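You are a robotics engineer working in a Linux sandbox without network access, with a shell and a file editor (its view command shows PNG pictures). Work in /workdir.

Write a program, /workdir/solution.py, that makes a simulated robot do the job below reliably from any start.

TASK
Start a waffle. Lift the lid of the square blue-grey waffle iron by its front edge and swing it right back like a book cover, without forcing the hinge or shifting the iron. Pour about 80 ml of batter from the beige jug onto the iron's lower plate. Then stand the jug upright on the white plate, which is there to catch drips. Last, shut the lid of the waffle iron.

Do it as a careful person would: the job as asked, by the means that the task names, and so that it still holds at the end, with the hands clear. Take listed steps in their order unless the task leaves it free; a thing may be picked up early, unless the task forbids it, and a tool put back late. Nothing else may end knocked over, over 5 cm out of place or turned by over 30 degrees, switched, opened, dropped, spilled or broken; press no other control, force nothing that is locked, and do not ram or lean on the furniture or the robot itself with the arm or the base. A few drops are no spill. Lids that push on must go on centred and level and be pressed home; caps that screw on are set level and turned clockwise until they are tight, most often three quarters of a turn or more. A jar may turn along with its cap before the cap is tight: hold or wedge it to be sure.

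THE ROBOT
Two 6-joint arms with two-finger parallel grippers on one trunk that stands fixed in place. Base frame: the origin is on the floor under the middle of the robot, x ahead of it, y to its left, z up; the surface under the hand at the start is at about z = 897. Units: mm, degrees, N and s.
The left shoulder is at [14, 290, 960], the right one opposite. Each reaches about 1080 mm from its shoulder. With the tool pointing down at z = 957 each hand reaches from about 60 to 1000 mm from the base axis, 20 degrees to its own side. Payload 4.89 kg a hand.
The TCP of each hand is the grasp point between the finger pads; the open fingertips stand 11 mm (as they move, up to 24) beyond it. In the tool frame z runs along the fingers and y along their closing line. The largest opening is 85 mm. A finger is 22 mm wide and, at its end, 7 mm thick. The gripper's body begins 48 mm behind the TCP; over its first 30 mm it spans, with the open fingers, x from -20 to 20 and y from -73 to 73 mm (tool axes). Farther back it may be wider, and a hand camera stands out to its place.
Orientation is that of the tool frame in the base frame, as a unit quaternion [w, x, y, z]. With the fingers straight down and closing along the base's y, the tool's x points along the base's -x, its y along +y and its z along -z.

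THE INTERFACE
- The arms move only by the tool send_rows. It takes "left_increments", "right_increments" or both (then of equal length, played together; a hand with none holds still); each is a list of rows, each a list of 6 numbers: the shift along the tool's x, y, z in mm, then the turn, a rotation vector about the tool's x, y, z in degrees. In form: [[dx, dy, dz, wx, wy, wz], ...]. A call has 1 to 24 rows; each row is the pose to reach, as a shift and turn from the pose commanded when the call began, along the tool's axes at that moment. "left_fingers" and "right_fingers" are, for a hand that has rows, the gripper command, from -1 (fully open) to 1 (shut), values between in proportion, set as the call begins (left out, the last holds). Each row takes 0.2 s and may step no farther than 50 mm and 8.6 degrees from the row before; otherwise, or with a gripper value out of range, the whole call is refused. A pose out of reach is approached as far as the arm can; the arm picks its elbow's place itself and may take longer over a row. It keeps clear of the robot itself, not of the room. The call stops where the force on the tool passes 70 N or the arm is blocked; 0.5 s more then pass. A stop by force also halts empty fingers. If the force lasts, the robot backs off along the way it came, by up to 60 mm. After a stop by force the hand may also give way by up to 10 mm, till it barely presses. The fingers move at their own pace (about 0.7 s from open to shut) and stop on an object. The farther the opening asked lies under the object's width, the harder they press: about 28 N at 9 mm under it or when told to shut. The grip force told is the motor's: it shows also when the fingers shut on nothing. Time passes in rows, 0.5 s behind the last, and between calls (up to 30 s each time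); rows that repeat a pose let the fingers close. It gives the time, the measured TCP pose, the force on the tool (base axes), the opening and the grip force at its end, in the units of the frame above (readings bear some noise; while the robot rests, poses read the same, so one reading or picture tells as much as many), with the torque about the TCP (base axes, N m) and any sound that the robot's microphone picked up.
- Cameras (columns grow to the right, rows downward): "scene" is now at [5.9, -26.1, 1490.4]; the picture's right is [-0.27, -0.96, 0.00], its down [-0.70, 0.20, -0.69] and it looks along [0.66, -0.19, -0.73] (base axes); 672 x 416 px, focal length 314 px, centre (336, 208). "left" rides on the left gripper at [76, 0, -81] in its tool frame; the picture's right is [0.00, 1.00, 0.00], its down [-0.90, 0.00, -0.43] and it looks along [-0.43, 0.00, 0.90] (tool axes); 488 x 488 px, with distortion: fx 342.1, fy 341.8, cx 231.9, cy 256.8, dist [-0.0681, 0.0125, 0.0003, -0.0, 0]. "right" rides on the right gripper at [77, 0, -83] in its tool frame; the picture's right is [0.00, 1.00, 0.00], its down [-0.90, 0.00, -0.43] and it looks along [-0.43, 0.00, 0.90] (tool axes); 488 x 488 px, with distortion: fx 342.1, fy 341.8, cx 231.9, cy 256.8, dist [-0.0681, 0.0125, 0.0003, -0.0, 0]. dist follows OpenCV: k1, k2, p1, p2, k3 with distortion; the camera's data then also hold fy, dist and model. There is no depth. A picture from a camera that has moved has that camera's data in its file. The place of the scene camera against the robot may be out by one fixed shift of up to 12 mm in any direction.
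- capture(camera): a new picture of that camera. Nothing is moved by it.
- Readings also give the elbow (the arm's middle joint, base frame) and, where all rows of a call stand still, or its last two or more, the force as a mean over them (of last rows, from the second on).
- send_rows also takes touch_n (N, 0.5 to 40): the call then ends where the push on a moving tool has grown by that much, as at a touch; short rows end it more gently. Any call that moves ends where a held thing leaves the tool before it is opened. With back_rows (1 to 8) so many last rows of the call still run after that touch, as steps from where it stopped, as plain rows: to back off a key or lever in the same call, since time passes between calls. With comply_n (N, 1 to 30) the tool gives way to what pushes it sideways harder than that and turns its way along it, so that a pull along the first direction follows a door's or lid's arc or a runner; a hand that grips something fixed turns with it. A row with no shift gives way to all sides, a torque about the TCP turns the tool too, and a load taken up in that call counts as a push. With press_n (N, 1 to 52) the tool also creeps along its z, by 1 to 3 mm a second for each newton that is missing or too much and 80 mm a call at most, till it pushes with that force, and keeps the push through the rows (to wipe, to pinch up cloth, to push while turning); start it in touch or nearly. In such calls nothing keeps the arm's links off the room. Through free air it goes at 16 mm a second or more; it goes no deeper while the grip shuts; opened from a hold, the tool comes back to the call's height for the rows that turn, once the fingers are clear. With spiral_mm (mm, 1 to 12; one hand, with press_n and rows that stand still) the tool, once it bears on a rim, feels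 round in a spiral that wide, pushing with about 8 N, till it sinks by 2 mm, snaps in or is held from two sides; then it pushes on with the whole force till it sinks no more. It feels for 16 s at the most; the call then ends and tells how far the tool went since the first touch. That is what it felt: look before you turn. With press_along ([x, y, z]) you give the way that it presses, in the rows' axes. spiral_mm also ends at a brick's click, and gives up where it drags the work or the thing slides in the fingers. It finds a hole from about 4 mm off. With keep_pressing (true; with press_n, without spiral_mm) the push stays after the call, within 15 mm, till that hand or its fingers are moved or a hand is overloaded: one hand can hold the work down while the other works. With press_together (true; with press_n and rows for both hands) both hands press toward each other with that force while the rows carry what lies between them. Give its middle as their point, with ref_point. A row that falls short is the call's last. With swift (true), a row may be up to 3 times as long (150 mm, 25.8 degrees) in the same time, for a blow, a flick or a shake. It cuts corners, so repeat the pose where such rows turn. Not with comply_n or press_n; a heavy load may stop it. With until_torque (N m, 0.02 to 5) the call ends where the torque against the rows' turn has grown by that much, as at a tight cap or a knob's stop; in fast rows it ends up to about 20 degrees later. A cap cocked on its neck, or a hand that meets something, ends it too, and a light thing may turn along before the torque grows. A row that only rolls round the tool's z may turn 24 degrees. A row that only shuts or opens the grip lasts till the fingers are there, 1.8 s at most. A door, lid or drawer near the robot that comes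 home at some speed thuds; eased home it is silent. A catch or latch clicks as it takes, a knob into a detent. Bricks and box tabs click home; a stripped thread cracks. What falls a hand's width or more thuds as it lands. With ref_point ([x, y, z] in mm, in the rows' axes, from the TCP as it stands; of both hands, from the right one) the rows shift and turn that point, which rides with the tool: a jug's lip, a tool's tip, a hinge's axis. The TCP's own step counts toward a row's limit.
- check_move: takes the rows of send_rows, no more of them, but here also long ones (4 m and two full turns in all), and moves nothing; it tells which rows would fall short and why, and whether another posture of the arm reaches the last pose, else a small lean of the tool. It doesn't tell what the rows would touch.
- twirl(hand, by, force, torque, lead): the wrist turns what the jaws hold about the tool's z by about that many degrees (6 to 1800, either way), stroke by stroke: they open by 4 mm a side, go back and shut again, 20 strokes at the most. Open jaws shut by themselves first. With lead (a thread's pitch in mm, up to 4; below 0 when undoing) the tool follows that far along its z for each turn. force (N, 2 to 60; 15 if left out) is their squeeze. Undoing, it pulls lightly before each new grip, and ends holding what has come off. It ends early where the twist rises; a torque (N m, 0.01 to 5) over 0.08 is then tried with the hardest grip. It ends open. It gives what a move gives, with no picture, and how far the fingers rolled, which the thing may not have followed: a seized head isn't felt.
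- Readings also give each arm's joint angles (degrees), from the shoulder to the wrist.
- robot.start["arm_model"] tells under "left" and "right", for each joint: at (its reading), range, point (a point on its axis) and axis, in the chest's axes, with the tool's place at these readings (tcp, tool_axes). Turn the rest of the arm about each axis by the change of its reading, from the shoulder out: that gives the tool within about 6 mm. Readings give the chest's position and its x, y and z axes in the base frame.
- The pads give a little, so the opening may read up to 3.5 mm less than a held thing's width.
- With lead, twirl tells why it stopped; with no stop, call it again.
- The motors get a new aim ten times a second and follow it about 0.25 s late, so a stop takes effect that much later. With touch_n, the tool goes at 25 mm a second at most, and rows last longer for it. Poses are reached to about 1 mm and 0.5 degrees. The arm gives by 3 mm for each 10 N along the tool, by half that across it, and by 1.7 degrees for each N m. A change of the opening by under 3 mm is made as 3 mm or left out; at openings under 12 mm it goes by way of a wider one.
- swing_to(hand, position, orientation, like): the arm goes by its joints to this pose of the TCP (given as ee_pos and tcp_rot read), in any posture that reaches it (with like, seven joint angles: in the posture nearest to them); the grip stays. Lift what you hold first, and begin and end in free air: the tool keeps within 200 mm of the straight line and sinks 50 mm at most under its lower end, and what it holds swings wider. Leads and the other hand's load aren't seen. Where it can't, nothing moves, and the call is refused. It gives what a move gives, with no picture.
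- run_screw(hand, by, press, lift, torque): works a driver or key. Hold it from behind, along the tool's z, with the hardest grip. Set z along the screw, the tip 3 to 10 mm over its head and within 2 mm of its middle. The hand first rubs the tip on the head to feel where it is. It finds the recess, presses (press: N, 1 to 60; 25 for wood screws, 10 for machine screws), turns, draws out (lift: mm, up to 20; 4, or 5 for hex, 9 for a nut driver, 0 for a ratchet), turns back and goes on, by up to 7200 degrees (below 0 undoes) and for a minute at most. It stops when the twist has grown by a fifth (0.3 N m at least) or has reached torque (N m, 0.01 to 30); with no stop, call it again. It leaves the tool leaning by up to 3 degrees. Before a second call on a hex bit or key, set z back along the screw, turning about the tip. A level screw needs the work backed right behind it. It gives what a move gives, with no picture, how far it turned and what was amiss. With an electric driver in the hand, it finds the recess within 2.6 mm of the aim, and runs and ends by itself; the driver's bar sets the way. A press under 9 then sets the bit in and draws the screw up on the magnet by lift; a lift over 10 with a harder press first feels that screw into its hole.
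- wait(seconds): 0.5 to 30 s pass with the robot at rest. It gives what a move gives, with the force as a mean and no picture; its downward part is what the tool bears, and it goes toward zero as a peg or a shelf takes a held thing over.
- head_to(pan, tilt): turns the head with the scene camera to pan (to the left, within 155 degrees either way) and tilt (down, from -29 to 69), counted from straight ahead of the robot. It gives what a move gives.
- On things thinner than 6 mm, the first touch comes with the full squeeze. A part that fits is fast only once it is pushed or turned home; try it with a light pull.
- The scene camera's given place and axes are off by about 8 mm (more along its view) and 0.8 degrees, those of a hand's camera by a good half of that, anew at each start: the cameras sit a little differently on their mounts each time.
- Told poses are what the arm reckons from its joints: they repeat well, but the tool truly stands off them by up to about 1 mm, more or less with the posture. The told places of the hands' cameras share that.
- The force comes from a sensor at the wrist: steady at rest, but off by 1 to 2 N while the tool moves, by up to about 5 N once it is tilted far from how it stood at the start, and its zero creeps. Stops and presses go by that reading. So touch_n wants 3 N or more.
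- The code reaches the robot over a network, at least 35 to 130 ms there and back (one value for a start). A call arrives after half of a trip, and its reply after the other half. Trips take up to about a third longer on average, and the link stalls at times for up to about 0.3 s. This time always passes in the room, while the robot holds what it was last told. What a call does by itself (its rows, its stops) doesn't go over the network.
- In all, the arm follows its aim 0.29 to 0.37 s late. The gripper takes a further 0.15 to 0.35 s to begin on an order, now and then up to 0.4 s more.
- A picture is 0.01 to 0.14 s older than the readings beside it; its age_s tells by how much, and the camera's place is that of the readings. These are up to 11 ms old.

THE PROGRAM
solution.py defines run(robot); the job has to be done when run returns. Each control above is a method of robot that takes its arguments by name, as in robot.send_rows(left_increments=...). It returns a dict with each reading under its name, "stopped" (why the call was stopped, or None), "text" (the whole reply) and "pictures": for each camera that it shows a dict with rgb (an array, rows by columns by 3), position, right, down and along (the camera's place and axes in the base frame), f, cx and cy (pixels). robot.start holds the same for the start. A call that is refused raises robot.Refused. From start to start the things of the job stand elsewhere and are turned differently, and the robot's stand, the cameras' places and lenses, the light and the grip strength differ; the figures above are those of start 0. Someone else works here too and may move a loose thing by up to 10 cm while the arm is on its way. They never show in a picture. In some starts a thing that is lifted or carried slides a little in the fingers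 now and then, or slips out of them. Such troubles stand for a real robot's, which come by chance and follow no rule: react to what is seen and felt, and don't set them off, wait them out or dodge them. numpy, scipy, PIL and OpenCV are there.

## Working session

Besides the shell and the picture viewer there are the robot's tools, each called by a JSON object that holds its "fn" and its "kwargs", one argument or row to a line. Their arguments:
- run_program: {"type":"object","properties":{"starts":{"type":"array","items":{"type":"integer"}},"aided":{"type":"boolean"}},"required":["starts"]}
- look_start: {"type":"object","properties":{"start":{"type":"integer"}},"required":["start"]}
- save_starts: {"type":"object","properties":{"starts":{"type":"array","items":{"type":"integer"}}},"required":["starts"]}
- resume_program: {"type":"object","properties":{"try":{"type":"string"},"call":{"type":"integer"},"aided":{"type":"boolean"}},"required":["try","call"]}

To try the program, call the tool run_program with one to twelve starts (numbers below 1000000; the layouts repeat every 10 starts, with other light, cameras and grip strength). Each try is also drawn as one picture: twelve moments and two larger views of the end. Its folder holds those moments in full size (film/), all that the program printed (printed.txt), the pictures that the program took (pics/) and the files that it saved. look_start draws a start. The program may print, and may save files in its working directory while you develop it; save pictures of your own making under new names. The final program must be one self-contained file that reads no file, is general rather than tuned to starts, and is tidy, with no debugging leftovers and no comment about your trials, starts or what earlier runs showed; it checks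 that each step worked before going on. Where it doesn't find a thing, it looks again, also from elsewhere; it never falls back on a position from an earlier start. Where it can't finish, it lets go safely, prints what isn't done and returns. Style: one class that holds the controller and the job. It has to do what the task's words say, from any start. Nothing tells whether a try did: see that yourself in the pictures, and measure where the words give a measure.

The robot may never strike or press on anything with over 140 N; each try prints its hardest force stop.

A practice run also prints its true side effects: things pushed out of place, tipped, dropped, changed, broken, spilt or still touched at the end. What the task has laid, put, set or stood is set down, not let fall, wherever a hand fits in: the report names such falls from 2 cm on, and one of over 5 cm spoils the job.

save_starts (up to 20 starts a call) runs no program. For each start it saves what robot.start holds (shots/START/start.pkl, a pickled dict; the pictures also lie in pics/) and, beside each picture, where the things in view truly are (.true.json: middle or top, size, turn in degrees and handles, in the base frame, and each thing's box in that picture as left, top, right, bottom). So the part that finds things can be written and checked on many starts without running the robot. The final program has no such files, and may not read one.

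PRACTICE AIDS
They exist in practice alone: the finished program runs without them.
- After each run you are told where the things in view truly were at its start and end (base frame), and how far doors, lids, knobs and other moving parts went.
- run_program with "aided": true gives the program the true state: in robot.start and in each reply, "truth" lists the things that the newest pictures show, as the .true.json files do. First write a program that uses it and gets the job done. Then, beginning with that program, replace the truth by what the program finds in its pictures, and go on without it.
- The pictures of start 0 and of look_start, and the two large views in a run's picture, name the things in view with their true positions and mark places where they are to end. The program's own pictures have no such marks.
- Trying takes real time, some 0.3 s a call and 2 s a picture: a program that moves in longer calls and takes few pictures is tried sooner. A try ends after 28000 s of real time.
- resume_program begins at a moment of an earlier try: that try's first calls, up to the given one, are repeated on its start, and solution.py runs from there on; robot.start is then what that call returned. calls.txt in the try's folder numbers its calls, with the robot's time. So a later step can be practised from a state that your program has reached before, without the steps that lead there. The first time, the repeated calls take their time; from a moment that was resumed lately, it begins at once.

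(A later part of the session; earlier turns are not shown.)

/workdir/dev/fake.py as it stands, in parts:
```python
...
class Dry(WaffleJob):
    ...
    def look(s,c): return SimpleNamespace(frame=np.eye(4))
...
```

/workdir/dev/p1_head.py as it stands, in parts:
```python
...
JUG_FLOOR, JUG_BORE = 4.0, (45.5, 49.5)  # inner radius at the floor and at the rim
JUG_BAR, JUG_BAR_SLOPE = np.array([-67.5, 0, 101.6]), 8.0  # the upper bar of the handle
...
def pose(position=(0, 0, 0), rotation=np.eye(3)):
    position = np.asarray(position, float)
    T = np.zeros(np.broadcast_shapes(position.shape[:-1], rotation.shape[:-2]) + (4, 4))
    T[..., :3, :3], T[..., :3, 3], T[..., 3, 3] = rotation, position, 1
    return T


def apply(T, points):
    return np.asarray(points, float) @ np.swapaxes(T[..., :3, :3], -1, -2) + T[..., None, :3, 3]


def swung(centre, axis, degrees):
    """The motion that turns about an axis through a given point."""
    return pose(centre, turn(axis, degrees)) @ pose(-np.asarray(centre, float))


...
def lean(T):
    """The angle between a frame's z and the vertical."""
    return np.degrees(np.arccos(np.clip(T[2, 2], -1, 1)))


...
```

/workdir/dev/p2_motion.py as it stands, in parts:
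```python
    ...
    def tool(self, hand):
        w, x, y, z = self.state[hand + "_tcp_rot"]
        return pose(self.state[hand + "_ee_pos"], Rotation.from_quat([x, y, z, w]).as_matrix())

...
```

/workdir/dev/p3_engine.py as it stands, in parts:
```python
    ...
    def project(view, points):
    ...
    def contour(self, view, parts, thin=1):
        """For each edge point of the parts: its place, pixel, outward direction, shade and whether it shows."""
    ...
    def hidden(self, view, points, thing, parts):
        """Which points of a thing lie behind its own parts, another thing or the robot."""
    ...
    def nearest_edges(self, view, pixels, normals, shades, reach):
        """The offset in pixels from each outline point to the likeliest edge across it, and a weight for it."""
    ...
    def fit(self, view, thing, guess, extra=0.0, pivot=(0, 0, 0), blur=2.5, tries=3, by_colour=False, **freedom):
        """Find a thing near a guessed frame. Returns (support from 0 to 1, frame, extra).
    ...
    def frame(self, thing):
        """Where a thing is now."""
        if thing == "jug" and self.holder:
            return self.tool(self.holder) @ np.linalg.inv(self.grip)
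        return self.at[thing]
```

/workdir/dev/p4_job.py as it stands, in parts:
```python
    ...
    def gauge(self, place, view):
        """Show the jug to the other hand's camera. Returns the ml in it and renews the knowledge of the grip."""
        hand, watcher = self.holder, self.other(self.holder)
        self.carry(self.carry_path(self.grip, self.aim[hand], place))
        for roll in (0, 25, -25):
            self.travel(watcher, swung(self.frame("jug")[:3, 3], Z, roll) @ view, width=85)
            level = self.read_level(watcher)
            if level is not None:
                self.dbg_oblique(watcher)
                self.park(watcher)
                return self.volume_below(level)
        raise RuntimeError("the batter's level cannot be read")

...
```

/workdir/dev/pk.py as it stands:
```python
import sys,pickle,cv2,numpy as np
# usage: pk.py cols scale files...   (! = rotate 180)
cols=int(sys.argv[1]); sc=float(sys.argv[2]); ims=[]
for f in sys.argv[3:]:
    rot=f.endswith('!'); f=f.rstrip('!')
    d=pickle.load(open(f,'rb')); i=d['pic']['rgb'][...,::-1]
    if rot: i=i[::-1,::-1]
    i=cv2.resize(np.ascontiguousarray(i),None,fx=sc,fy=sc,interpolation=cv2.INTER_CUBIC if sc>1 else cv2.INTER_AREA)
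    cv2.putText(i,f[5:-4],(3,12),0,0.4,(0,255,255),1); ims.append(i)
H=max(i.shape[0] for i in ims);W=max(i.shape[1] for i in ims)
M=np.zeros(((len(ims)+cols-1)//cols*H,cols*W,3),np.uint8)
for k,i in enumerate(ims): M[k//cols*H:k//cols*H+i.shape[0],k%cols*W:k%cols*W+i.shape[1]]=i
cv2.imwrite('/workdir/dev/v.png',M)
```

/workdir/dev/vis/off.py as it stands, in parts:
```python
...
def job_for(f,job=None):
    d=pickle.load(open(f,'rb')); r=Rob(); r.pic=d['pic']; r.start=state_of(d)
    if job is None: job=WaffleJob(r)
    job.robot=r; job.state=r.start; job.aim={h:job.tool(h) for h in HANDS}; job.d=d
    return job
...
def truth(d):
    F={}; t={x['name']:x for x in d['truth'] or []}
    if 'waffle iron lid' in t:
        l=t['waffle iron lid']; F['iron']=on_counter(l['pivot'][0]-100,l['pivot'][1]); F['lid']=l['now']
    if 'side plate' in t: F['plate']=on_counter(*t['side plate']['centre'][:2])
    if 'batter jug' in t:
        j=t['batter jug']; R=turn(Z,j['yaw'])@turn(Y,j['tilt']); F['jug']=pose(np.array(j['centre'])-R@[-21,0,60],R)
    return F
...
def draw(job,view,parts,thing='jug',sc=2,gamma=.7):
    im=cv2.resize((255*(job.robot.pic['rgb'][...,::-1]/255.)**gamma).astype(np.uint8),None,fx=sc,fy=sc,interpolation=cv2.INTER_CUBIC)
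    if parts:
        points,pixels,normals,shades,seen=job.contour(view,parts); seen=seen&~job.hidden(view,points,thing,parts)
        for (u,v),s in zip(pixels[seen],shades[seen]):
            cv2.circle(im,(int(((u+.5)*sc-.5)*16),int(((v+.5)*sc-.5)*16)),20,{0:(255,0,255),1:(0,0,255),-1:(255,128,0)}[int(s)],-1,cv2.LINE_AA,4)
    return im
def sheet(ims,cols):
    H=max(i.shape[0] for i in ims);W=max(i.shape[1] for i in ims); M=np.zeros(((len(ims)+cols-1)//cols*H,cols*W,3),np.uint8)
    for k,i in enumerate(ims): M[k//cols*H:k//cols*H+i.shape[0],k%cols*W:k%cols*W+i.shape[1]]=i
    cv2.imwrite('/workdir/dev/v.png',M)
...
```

{"fn": "resume_program", "kwargs": {
  "try": "016_start0",
  "call": 51,
  "aided": true
}}

```text
start 0: the program ran to its end; ended at 154 s after 19 calls; force stops 0; side effects: batter jug is still touched; picture: runs/017_start0/film.png
truly, at the start (base frame, mm): waffle iron lid middle [716.0, 50.0, 979.0], turned to -0.0 degrees (shut 0.0, open 100.0); batter jug middle [538.0, -257.0, 957.0], turned -100.0 degrees; waffle iron middle [711.0, 50.0, 929.0], turned -90.0 degrees; side plate middle [490.0, 150.0, 908.0], turned 90.0 degrees; citrus press ram middle [720.0, -280.0, 1161.0], slid to -0.0 (shut 0.0, open 70.0)
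truly, at the end (base frame, mm): waffle iron lid middle [845.0, 50.0, 1069.0], turned to 97.4 degrees (shut 0.0, open 100.0); batter jug middle [485.0, 189.0, 1022.0], turned -51.0 degrees; waffle iron middle [711.0, 50.0, 929.0], turned -90.0 degrees; side plate middle [490.0, 150.0, 908.0], turned 90.0 degrees; sandwich press switch middle [609.0, 310.0, 925.0], turned to -7.0 degrees (shut -7.0, open 7.0); sandwich middle [477.0, 419.0, 931.0], turned -90.0 degrees; sandwich board middle [480.0, 419.0, 903.0], turned -90.0 degrees; waffle iron switch middle [590.0, -18.0, 915.0], turned to -25.0 degrees (shut -25.0, open 25.0); sandwich press lid middle [723.0, 420.0, 990.0], turned to -0.0 degrees (shut 0.0, open 100.0); sandwich press middle [746.0, 420.0, 931.0], turned -90.0 degrees; tableware top drawer middle [621.0, 75.0, 737.0], slid to 0.0 (shut 0.0, open 440.0)
truly, parts that move: waffle iron lid turns from 0 (shut) to 100 (open) degrees: -0 at the start, -0 to 97.4 on the way, 97.4 at the end; citrus press ram slides from 0 (shut) to 70 (open) mm: -0 at the start, -0 to -0 on the way, -0 at the end; gas button slides from 0 (shut) to 5 (open) mm: -0 at the start, -0 to -0 on the way, -0 at the end; soda maker head slides from 0 (shut) to 110 (open) mm: 0.5 at the start, 0.5 to 0.5 on the way, 0.5 at the end; waffle iron switch turns from -25 (shut) to 25 (open) degrees: -25 at the start, -25 to -25 on the way, -25 at the end; sandwich press switch turns from -7 (shut) to 7 (open) degrees: -7 at the start, -7 to -7 on the way, -7 at the end; citrus press lever turns from 0 (shut) to 90 (open) degrees: -0 at the start, -0 to -0 on the way, -0 at the end; sandwich press lid turns from 0 (shut) to 100 (open) degrees: -0 at the start, -0 to -0 on the way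, -0 at the end
115.2 [ 544.5 -205.2 1083.4] 13.3 27.6 [-1.1, -2.2, -2.7] [0.43, 0.24, 0.48] None
116.6 [ 540.4 -184.8 1083.7] 13.3 27.9 [-1.0, -2.2, -3.4] [0.4, 0.17, 0.46] None
117.9 [ 534.5 -151.4 1083.8] 13.3 27.7 [-1.3, -1.9, -2.7] [0.39, 0.28, 0.43] None
119.3 [ 526.1 -108.7 1083.8] 17.2 27.9 [-0.4, -1.3, -3.5] [0.27, 0.22, 0.31] None
120.7 [ 517.   -58.5 1083.8] 17.2 27.8 [-1.0, -0.8, -3.5] [0.24, 0.24, 0.24] None
122.1 [ 506.7   -5.3 1083. ] 17.2 27.8 [-0.4, -0.3, -3.1] [0.23, 0.27, 0.19] None
123.4 [ 496.9   48.  1082.9] 17.2 28.4 [-0.6, -0.5, -3.7] [0.19, 0.22, 0.18] None
124.8 [ 487.4   97.7 1083. ] 16.9 28.1 [-0.8, -0.2, -3.2] [0.15, 0.29, 0.12] None
126.2 [ 479.1  141.6 1082.8] 16.9 27.7 [-0.8, 0.2, -3.3] [0.14, 0.29, 0.06] None
127.8 [ 473.   176.3 1082.7] 16.9 27.8 [-0.8, 0.2, -3.6] [0.1, 0.24, 0.05] None
129.3 [ 468.7  199.6 1082.4] 16.9 27.9 [-0.4, 0.4, -3.8] [0.11, 0.22, 0.04] None
130.7 [ 466.5  210.4 1082.2] 16.9 28.0 [-0.1, 0.3, -3.2] [0.04, 0.33, 0.04] None
131.7 [ 466.7  211.6 1082.6] 16.9 28.2 [-0.2, 0.5, -4.1] [0.11, 0.21, 0.02] None
132 watch grip 0.26 0 err [  4.9 -19.2  16. ] yaw -9.3 tilt 3.7 true 32 | grip [-4.1  0.5 -0.2] [-0.1 -3.6  0.1] w 16.9
16.9
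16.9
16.9
16.9
154 watch grip 0.25 0 err [  8.1 -21.   19.1] yaw -9.2 tilt 0.2 true 32 | grip [-4.3 -1.3 -0.1] [-0.2  0.3  0. ] w 16.9
t: 154.1
left_ee_pos: [320.4, 620.0, 1270.1]
left_tcp_rot: [0.0, 0.001, 1.0, 0.001]
left_contact_force: [0.9, -0.3, 0.4]
left_mean force: [0.98, -0.22, 0.4]
left_moment: [0.05, 0.13, 0.01]
left_grip_width: 34.1
left_gripper_force: 0.0
left_joint angles: [-61.6, -22.1, 0.0, 88.3, 66.3, 90.0, -61.7]
left_elbow: [-10.1, 276.1, 1354.0]
right_ee_pos: [466.7, 211.6, 1082.5]
right_tcp_rot: [0.395, 0.312, 0.636, 0.585]
right_contact_force: [-0.3, 0.4, -3.9]
right_mean force: [-0.3, 0.49, -3.96]
right_moment: [0.1, 0.23, 0.03]
right_grip_width: 16.9
right_gripper_force: 27.6
right_joint angles: [54.8, 24.3, 0.0, 90.4, 24.5, -114.9, -97.8]
right_elbow: [155.0, -273.1, 1347.1]
chest position: [0.2, 0.1, 959.9]
chest axes: [[1.0, 0.0, -0.0001], [0.0, 1.0, 0.0], [0.0001, 0.0, 1.0]]
head pan, tilt: [0.1, 44.9]
```

```bash
cd /workdir; cat dev/vis/off.py; python3 dev/pk.py 4 0.8 runs/016_start9/1[1234]_*.pkl runs/016_start9/1[789]_*.pkl runs/016_start9/20_*.pkl runs/016_start9/1[56]_*.pkl runs/017_start0/*.pkl
```

```text
"""offline harness: the real class on saved pictures"""
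import sys,pickle,glob,json,time,os
src=''.join(open('/workdir/dev/'+f).read() for f in ('p1_head.py','p2_motion.py','p3_engine.py','p3_vision.py','p4_job.py') if os.path.exists('/workdir/dev/'+f))
exec(src)
class Rob:
    def capture(s,camera): return {'pictures':{camera:s.pic}}
def quat(T):
    q=Rotation.from_matrix(T[:3,:3]).as_quat(); return [q[3],*q[:3]]
def state_of(d):
    st={'t':0}
    for h in HANDS:
        st[h+'_ee_pos']=d['tool'][h][:3,3]; st[h+'_tcp_rot']=quat(d['tool'][h]); st[h+'_grip_width']=d['width'][h]
        st[h+'_joint angles']=[0,0,0,0,0,d.get('sign',{}).get(h,1),0]
    return st
def job_for(f,job=None):
    d=pickle.load(open(f,'rb')); r=Rob(); r.pic=d['pic']; r.start=state_of(d)
    if job is None: job=WaffleJob(r)
    job.robot=r; job.state=r.start; job.aim={h:job.tool(h) for h in HANDS}; job.d=d
    return job
def job_for_shot(n):
    st=pickle.load(open(f'/workdir/shots/{n}/start.pkl','rb')); r=Rob(); r.pic=st['pictures']['scene']; r.start=st
    job=WaffleJob(r); job.d={'truth':json.load(open(f'/workdir/shots/{n}/pics/000_scene.true.json'))['things'],'cam':'scene'}
    return job
def truth(d):
    F={}; t={x['name']:x for x in d['truth'] or []}
    if 'waffle iron lid' in t:
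        l=t['waffle iron lid']; F['iron']=on_counter(l['pivot'][0]-100,l['pivot'][1]); F['lid']=l['now']
    if 'side plate' in t: F['plate']=on_counter(*t['side plate']['centre'][:2])
    if 'batter jug' in t:
        j=t['batter jug']; R=turn(Z,j['yaw'])@turn(Y,j['tilt']); F['jug']=pose(np.array(j['centre'])-R@[-21,0,60],R)
    return F
def err(T,T0):
    return np.r_[T[:3,3]-T0[:3,3],(heading(T[:3,0])-heading(T0[:3,0])+180)%360-180]
def draw(job,view,parts,thing='jug',sc=2,gamma=.7):
    im=cv2.resize((255*(job.robot.pic['rgb'][...,::-1]/255.)**gamma).astype(np.uint8),None,fx=sc,fy=sc,interpolation=cv2.INTER_CUBIC)
    if parts:
        points,pixels,normals,shades,seen=job.contour(view,parts); seen=seen&~job.hidden(view,points,thing,parts)
        for (u,v),s in zip(pixels[seen],shades[seen]):
            cv2.circle(im,(int(((u+.5)*sc-.5)*16),int(((v+.5)*sc-.5)*16)),20,{0:(255,0,255),1:(0,0,255),-1:(255,128,0)}[int(s)],-1,cv2.LINE_AA,4)
    return im
def sheet(ims,cols):
    H=max(i.shape[0] for i in ims);W=max(i.shape[1] for i in ims); M=np.zeros(((len(ims)+cols-1)//cols*H,cols*W,3),np.uint8)
    for k,i in enumerate(ims): M[k//cols*H:k//cols*H+i.shape[0],k%cols*W:k%cols*W+i.shape[1]]=i
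    cv2.imwrite('/workdir/dev/v.png',M)
np.set_printoptions(precision=2,suppress=True,linewidth=200)
```

View /workdir/dev/v.png

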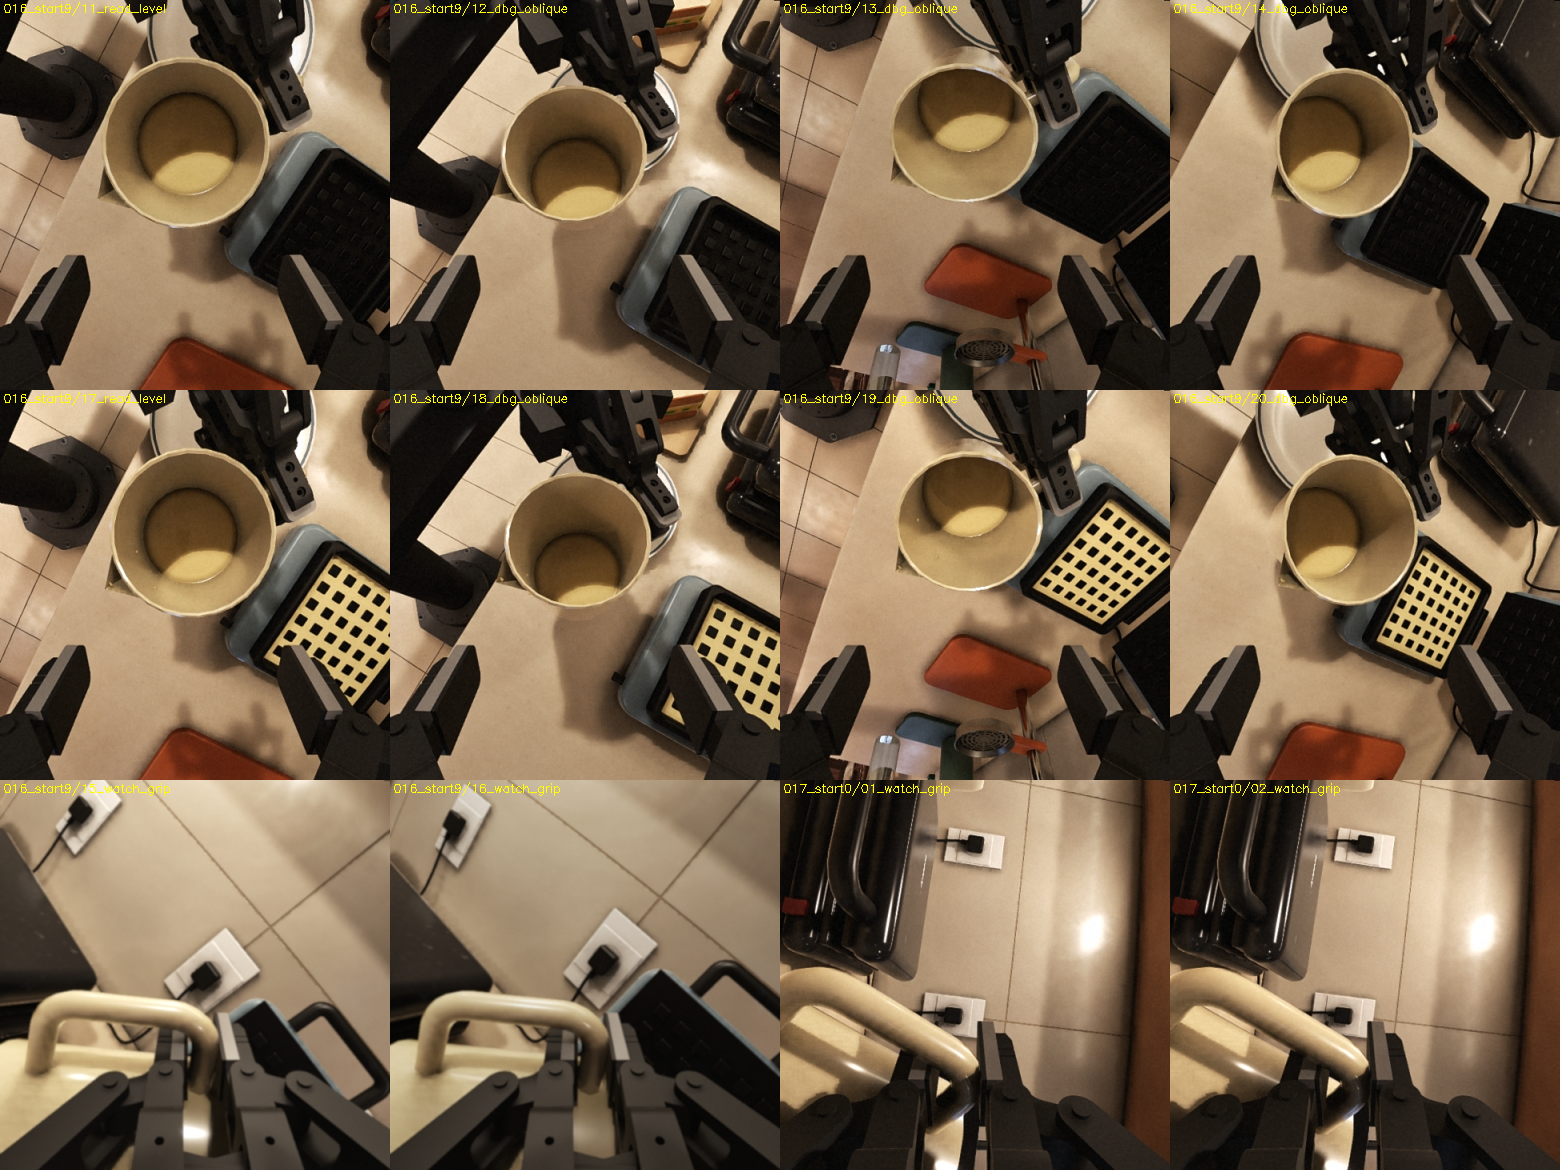

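```bash
cd /workdir; cat > dev/vis/s6.py <<'EOF'
exec(open('/workdir/dev/vis/off.py').read())
from scipy.optimize import least_squares
def ringpts(c,r,R=np.eye(3)):
    return pose(c,R*r)
def edges(job,view,parts,thing,occl=None):
    pts,pix,nor,sh,shows=job.contour(view,parts)
    use=np.flatnonzero(shows)
    if thing!='batter': use=use[~job.hidden(view,pts[use],thing,parts)]
    if occl is not None:
        # sight line must pass inside the rim
        cam=np.linalg.inv(occl)@np.r_[view.frame[:3,3],1]; p=apply(np.linalg.inv(occl),pts[use]); s=(120-p[:,2])/(cam[2]-p[:,2])
        use=use[np.linalg.norm((p+s[:,None]*(cam[:3]-p))[:,:2],axis=1)<46.5]
    off,w=job.nearest_edges(view,pix[use],nor[use],sh[use],2)
    return use,pix[use]+off[:,None]*nor[use],nor[use],w
def solve(files,show=False):
    jobs=[]
    for f in files:
        job=job_for(f); d=job.d; job.mount=d['mount']; job.at=d['at']; job.holder=d['holder']; job.grip=d['grip']; job.lid_angle=d['lid']
        jobs.append((job,job.look(d['cam'])))
    job,view=jobs[0]; rim=120*Z
    _,J,_=job.fit(view,'jug',job.frame('jug'),pivot=rim,tries=5,x=(16,2),y=(16,2),z=(4,2),rz=(8,2))
    _,J,lev=job.fit(view,'batter',J,55,pivot=rim,blur=1.5,tries=5,more=(50,2),rx=(6,1),ry=(6,1))
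    Js=[j.fit(v,'jug',J,pivot=rim,x=(6,1.5),y=(6,1.5),z=(4,2),rz=1)[1] for j,v in jobs]
    Jt=truth(job.d).get('jug')
    if Jt is not None: print('rim offsets',[ (apply(K,[rim])-apply(Jt,[rim]))[0].round(1).tolist() for K in Js])
    # shared: disc centre relative to the rim centre, radius
    x=np.r_[(lev-120)*J[:3,2],np.interp(lev,(JUG_FLOOR,120),JUG_BORE)]
    for it in range(4):
        E=[edges(j,v,[('batter',ringpts(apply(K,[rim])[0]+x[:3],x[3]))],'batter',K) for (j,v),K in zip(jobs,Js)]
        def res(x):
            out=[]
            for (j,v),K,(use,e,n,w) in zip(jobs,Js,E):
                pix=j.contour(v,[('batter',ringpts(apply(K,[rim])[0]+x[:3],x[3]))])[1][use]
                out.append(((pix-e)*n).sum(1)*np.sqrt(w))
            return np.concatenate(out)
        r=least_squares(res,x,loss='cauchy',f_scale=0.4); x=r.x
    print(files[0][-32:],len(files),'top level %.2f'%lev,'multi level %.2f radius %.2f'%(120-np.linalg.norm(x[:3]),x[3]),'mad %.2f'%np.median(np.abs(r.fun)),'Fz',[j.d['state'][j.holder+'_mean force'][2] for j,_ in jobs])
    return [draw(j,v,[('batter',ringpts(apply(K,[rim])[0]+x[:3],x[3])),('jug',K)],'batter',3)[100:1000,300:1200] for (j,v),K in zip(jobs,Js)]
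ims=[]
for run in sys.argv[1:]:
    fs=sorted(glob.glob(run+'/*.pkl')); 
    for i,f in enumerate(fs):
        if 'read_level' in f and i+1<len(fs) and 'oblique' in fs[i+1]:
            g=[f]
            while i+len(g)<len(fs) and 'oblique' in fs[i+len(g)]: g.append(fs[i+len(g)])
            ims+=solve(g)
sheet([cv2.resize(i,None,fx=.6,fy=.6,interpolation=cv2.INTER_AREA) for i in ims[:8]],4)
EOF
python3 dev/vis/s6.py runs/016_start9
```

```text
rim offsets [[0.4, 0.2, -0.1], [0.3, -0.0, 0.3], [0.5, 0.1, -0.7], [0.3, 0.4, 0.3]]
uns/016_start9/11_read_level.pkl 4 top level 35.76 multi level 44.03 radius 46.27 mad 0.56 Fz [-4.58, -4.56, -4.36, -4.58]
rim offsets [[-0.0, -0.0, 0.0], [-0.9, 1.8, -1.9], [0.3, -0.3, -0.5], [0.2, 0.1, -0.0]]
uns/016_start9/17_read_level.pkl 4 top level 22.65 multi level 28.17 radius 45.29 mad 0.21 Fz [-3.65, -3.67, -3.54, -3.71]
```

View /workdir/dev/v.png

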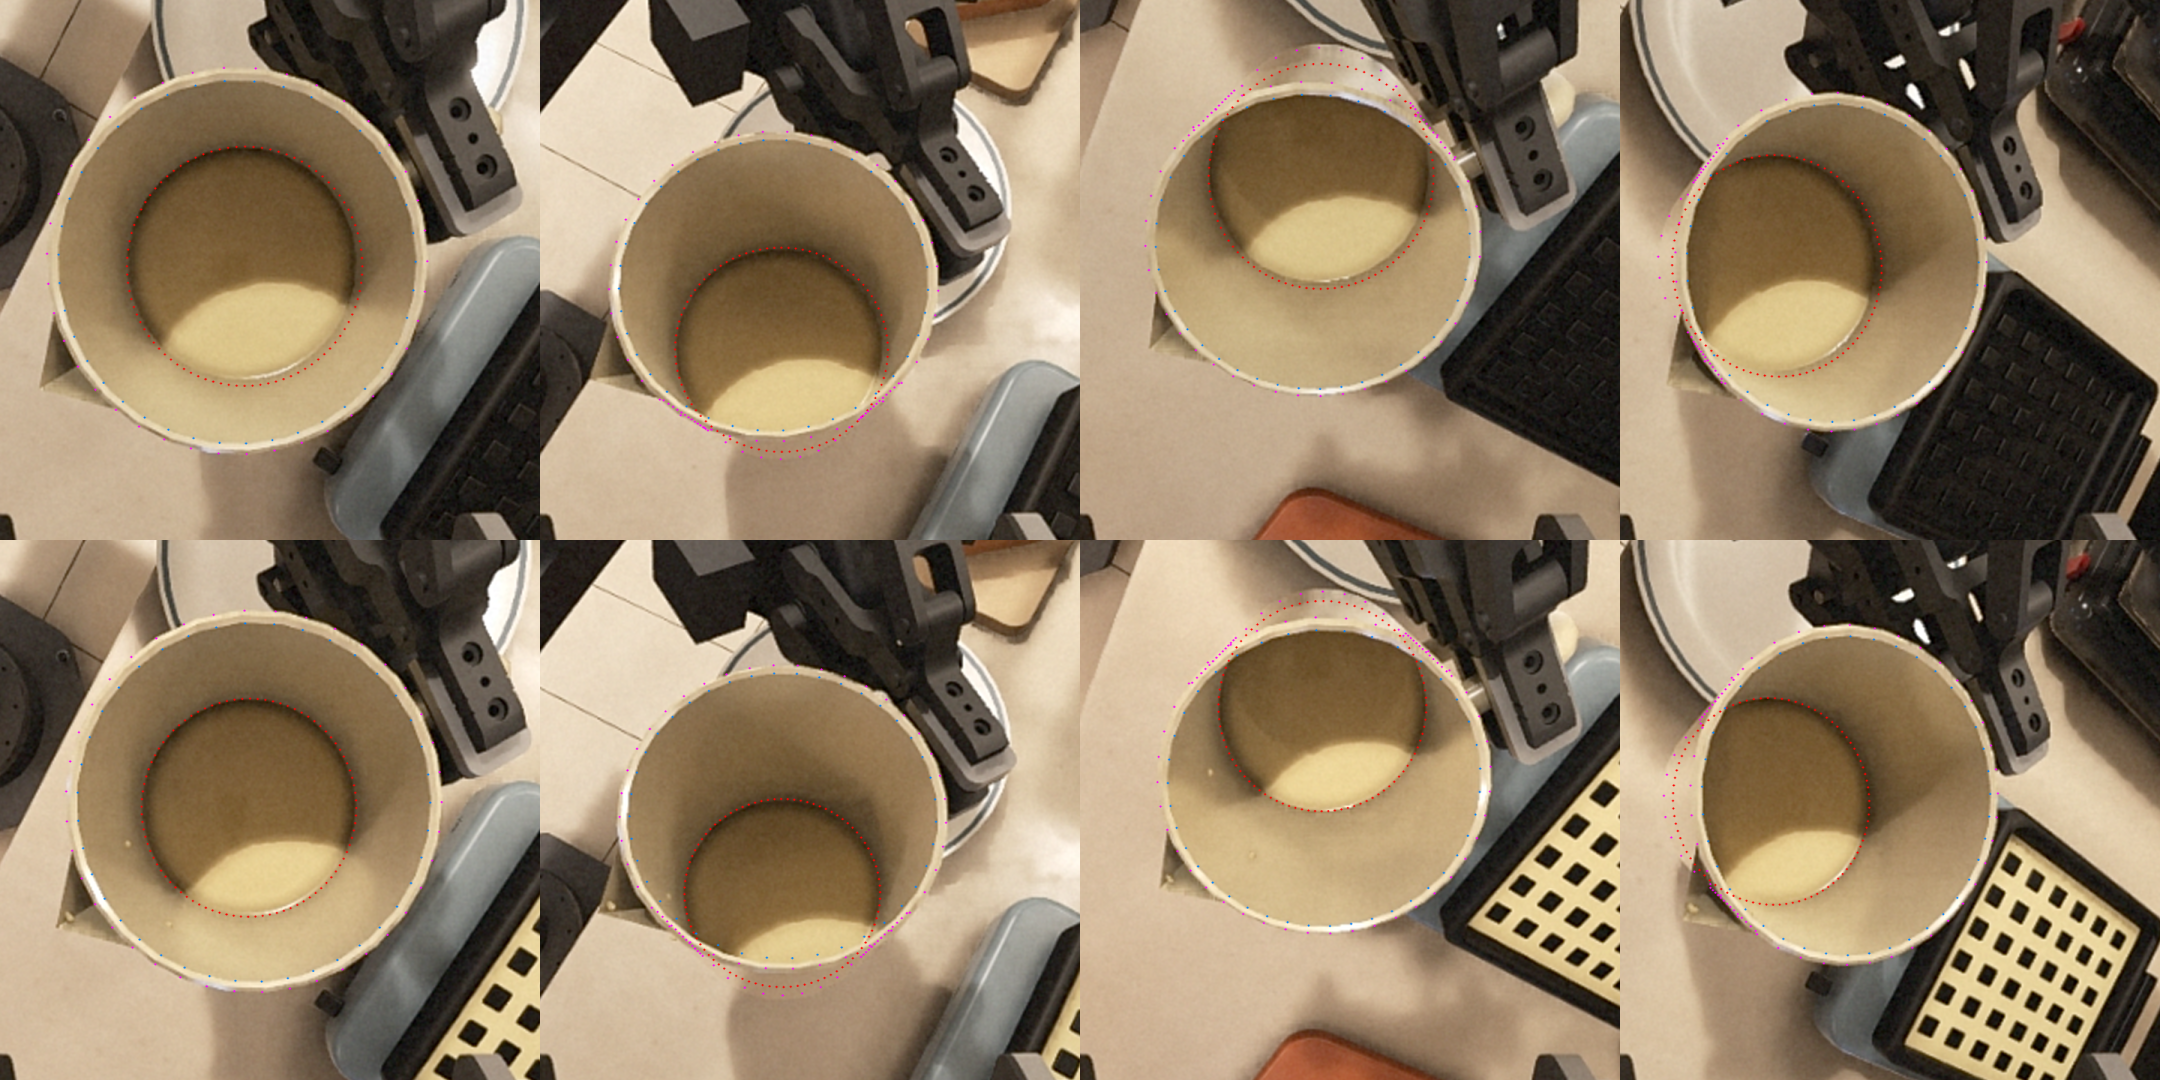

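```bash
cd /workdir; cat > dev/vis/s7.py <<'EOF'
exec(open('/workdir/dev/vis/off.py').read())
rows=[]
for f in sys.argv[1:]:
    job=job_for(f); d=job.d; job.mount=d.get('mount',job.mount); job.at=d['at']; job.holder=d['holder']; job.grip=d['grip']; job.lid_angle=d['lid']
    view=job.look(d['cam']); rim=120*Z
    _,J,_=job.fit(view,'jug',job.frame('jug'),pivot=rim,tries=5,x=(16,2),y=(16,2),z=(4,2),rz=(8,2))
    _,J,lev=job.fit(view,'batter',J,55,pivot=rim,blur=1.5,tries=5,more=(50,2),rx=(6,1),ry=(6,1))
    c=J[:3,3]+lev*J[:3,2]; r=np.arange(38,54,0.1); a=np.arange(0,360,0.5)
    P=c+np.stack([r[:,None]*np.cos(np.radians(a)),r[:,None]*np.sin(np.radians(a)),0*r[:,None]*a],-1)
    rgb=np.asarray(d['pic']['rgb'],np.float32)
    S=cv2.remap(rgb,*np.moveaxis(job.project(view,P).astype(np.float32),-1,0),cv2.INTER_CUBIC)
    S=cv2.GaussianBlur(S,(0,0),sigmaX=5,sigmaY=0.1)
    ch=np.log((S[...,0]+S[...,1])/2/S[...,2]); ch=(ch-np.percentile(ch,1))/(np.percentile(ch,99)-np.percentile(ch,1))
    im=np.hstack([S[...,::-1]*255/S.max(),np.repeat(ch[...,None]*255,3,2)]).clip(0,255).astype(np.uint8)
    k=int((np.interp(lev,(4,120),JUG_BORE)-38)*10); im[k,::12]=(0,0,255); rows.append(im); print(f,lev)
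sheet(rows,1)
EOF
python3 dev/vis/s7.py runs/016_start9/1[17]_read_level.pkl
```

```text
runs/016_start9/11_read_level.pkl 35.762529003626256
runs/016_start9/17_read_level.pkl 22.65061230402638
```

View /workdir/dev/v.png

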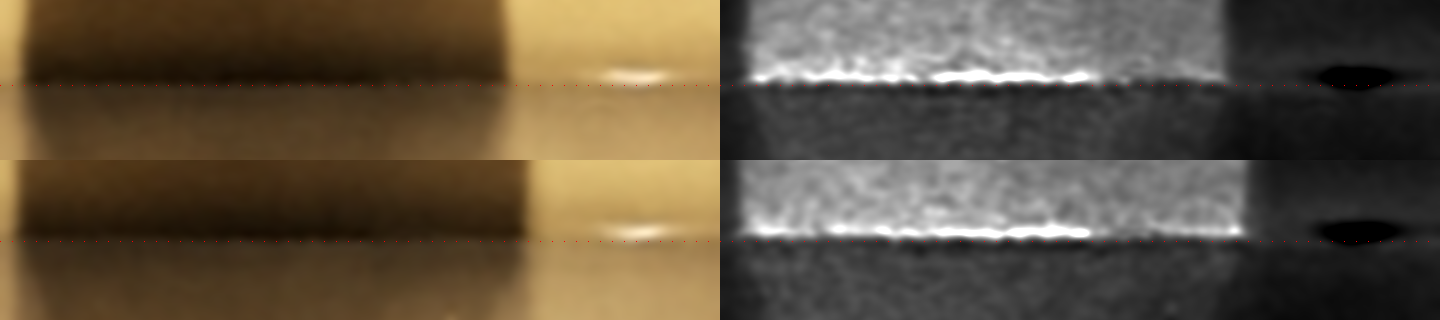

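```bash
cd /workdir; python3 - <<'EOF'
p='dev/vis/s6.py'; s=open(p).read()
s=s.replace("""    for it in range(4):
        E=""","""    c0=J[:3,3]+lev*J[:3,2]; cam=view.frame[:3,3]; r0=x[3]; best=(-1,)
    for r in np.arange(43,49,0.1):
        c=cam+(c0-cam)*r/r0; xx=np.r_[c-apply(J,[rim])[0],r]; sc=0
        for (j,v),K in list(zip(jobs,Js))[1:]:
            parts=[('batter',ringpts(apply(K,[rim])[0]+xx[:3],r))]
            use,e,n,w=edges(j,v,parts,'batter',K); sc+=(w**2*np.exp(-((j.contour(v,parts)[1][use]-e)**2).sum(1)/0.5)).sum()
        if sc>best[0]: best=(sc,xx)
    x=best[1]
    for it in range(4):
        E=""").replace("sh[use],2)","sh[use],1)").replace("np.sqrt(w))","w**2*(w>0.6))").replace("np.median(np.abs(r.fun))","np.median(np.abs(r.fun[r.fun!=0]))")
open(p,'w').write(s)
EOF
python3 dev/vis/s6.py runs/016_start9
```

```text
rim offsets [[0.4, 0.2, -0.1], [0.3, -0.0, 0.3], [0.5, 0.1, -0.7], [0.3, 0.4, 0.3]]
uns/016_start9/11_read_level.pkl 4 top level 35.76 multi level 42.50 radius 45.47 mad 0.14 Fz [-4.58, -4.56, -4.36, -4.58]
rim offsets [[-0.0, -0.0, 0.0], [-0.9, 1.8, -1.9], [0.3, -0.3, -0.5], [0.2, 0.1, -0.0]]
uns/016_start9/17_read_level.pkl 4 top level 22.65 multi level 27.73 radius 45.33 mad 0.13 Fz [-3.65, -3.67, -3.54, -3.71]
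```

```bash
cd /workdir; cat > dev/vis/s8.py <<'EOF'
exec(open('/workdir/dev/vis/off.py').read())
ims=[]
for f in sys.argv[1:]:
    job=job_for(f); d=job.d; job.mount=d.get('mount',job.mount); job.at=d['at']; job.holder=d['holder']; job.grip=d['grip']; job.lid_angle=d['lid']
    view=job.look(d['cam']); t=time.time(); F=truth(d).get('jug')
    out=[]
    for thing in ('jug','handle'):
        s,J,_=job.fit(view,thing,job.frame('jug')@swung(JUG_BAR,Y,25),pivot=(-75,0,95),tries=5,x=(12,2),z=(8,2),y=3,ry=(34,2),rx=2,rz=2)
        g=np.linalg.inv(J)@job.tool(job.holder)
        out.append(f'{thing} {s:.2f} err {(apply(J,[(-21,0,60)])-apply(F,[(-21,0,60)]))[0].round(1)} tilt {lean(J):.1f}/{lean(F):.0f} tcp {g[:3,3].round(1)}')
        if thing=='jug': ims.append(draw(job,view,job.parts('jug',J)))
    print(f[-28:],*out,round(time.time()-t,1))
sheet(ims[:4],2)
EOF
python3 dev/vis/s8.py runs/017_start0/0*.pkl runs/016_start0/*watch*.pkl runs/016_start9/*watch*.pkl
```

```text
017_start0/01_watch_grip.pkl jug 0.28 err [-0.5 -8.3  3.5] tilt 19.9/32 tcp [-73.9  -1.  101.6] handle 0.52 err [ 0.  -4.4 -1.2] tilt 31.5/32 tcp [-81.1  -2.5  95.7] 0.5
017_start0/02_watch_grip.pkl jug 0.26 err [  6.8 -19.5  19.7] tilt 8.0/32 tcp [-63.8  -0.8 107.2] handle 0.54 err [ 0.7 -4.6 -1.6] tilt 31.4/32 tcp [-81.5  -3.   95.8] 0.5
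016_start0/09_watch_grip.pkl jug 0.61 err [-1.3  1.4 -6.5] tilt 1.7/1 tcp [-66.    0.9 107.3] handle 0.59 err [-1.7  1.1  1.4] tilt 1.2/1 tcp [-66.1   1.1  99.5] 0.5
016_start0/10_watch_grip.pkl jug 0.67 err [-1.   0.4  1.8] tilt 2.2/2 tcp [-65.9   0.9 100. ] handle 0.70 err [-2.4  0.9  0.8] tilt 2.6/2 tcp [-66.1   1.2 100.6] 0.5
016_start9/09_watch_grip.pkl jug 0.59 err [ 0.5 -0.1  0.6] tilt 0.6/0 tcp [-67.1  -1.1 101.5] handle 0.62 err [ 0.4 -0.   0.8] tilt 0.9/0 tcp [-67.   -0.9 101.6] 0.5
016_start9/10_watch_grip.pkl jug 0.61 err [ 0.8 -0.5  0.9] tilt 2.6/3 tcp [-66.4  -0.4 101.9] handle 0.69 err [ 1.2 -1.5  0.8] tilt 2.3/3 tcp [-66.6  -0.8 102.4] 0.5
016_start9/15_watch_grip.pkl jug 0.38 err [ 0.5  4.2 -3.3] tilt 56.7/52 tcp [-71.   -2.5 102.6] handle 0.58 err [ 2.   2.  -0.6] tilt 52.2/52 tcp [-66.9  -1.6 102.6] 0.5
016_start9/16_watch_grip.pkl jug 0.27 err [-1.4  3.2 -1.4] tilt 69.3/63 tcp [-71.   -0.2 100.8] handle 0.56 err [1.1 1.3 0.1] tilt 63.6/63 tcp [-66.7  -1.  102.3] 0.5
```

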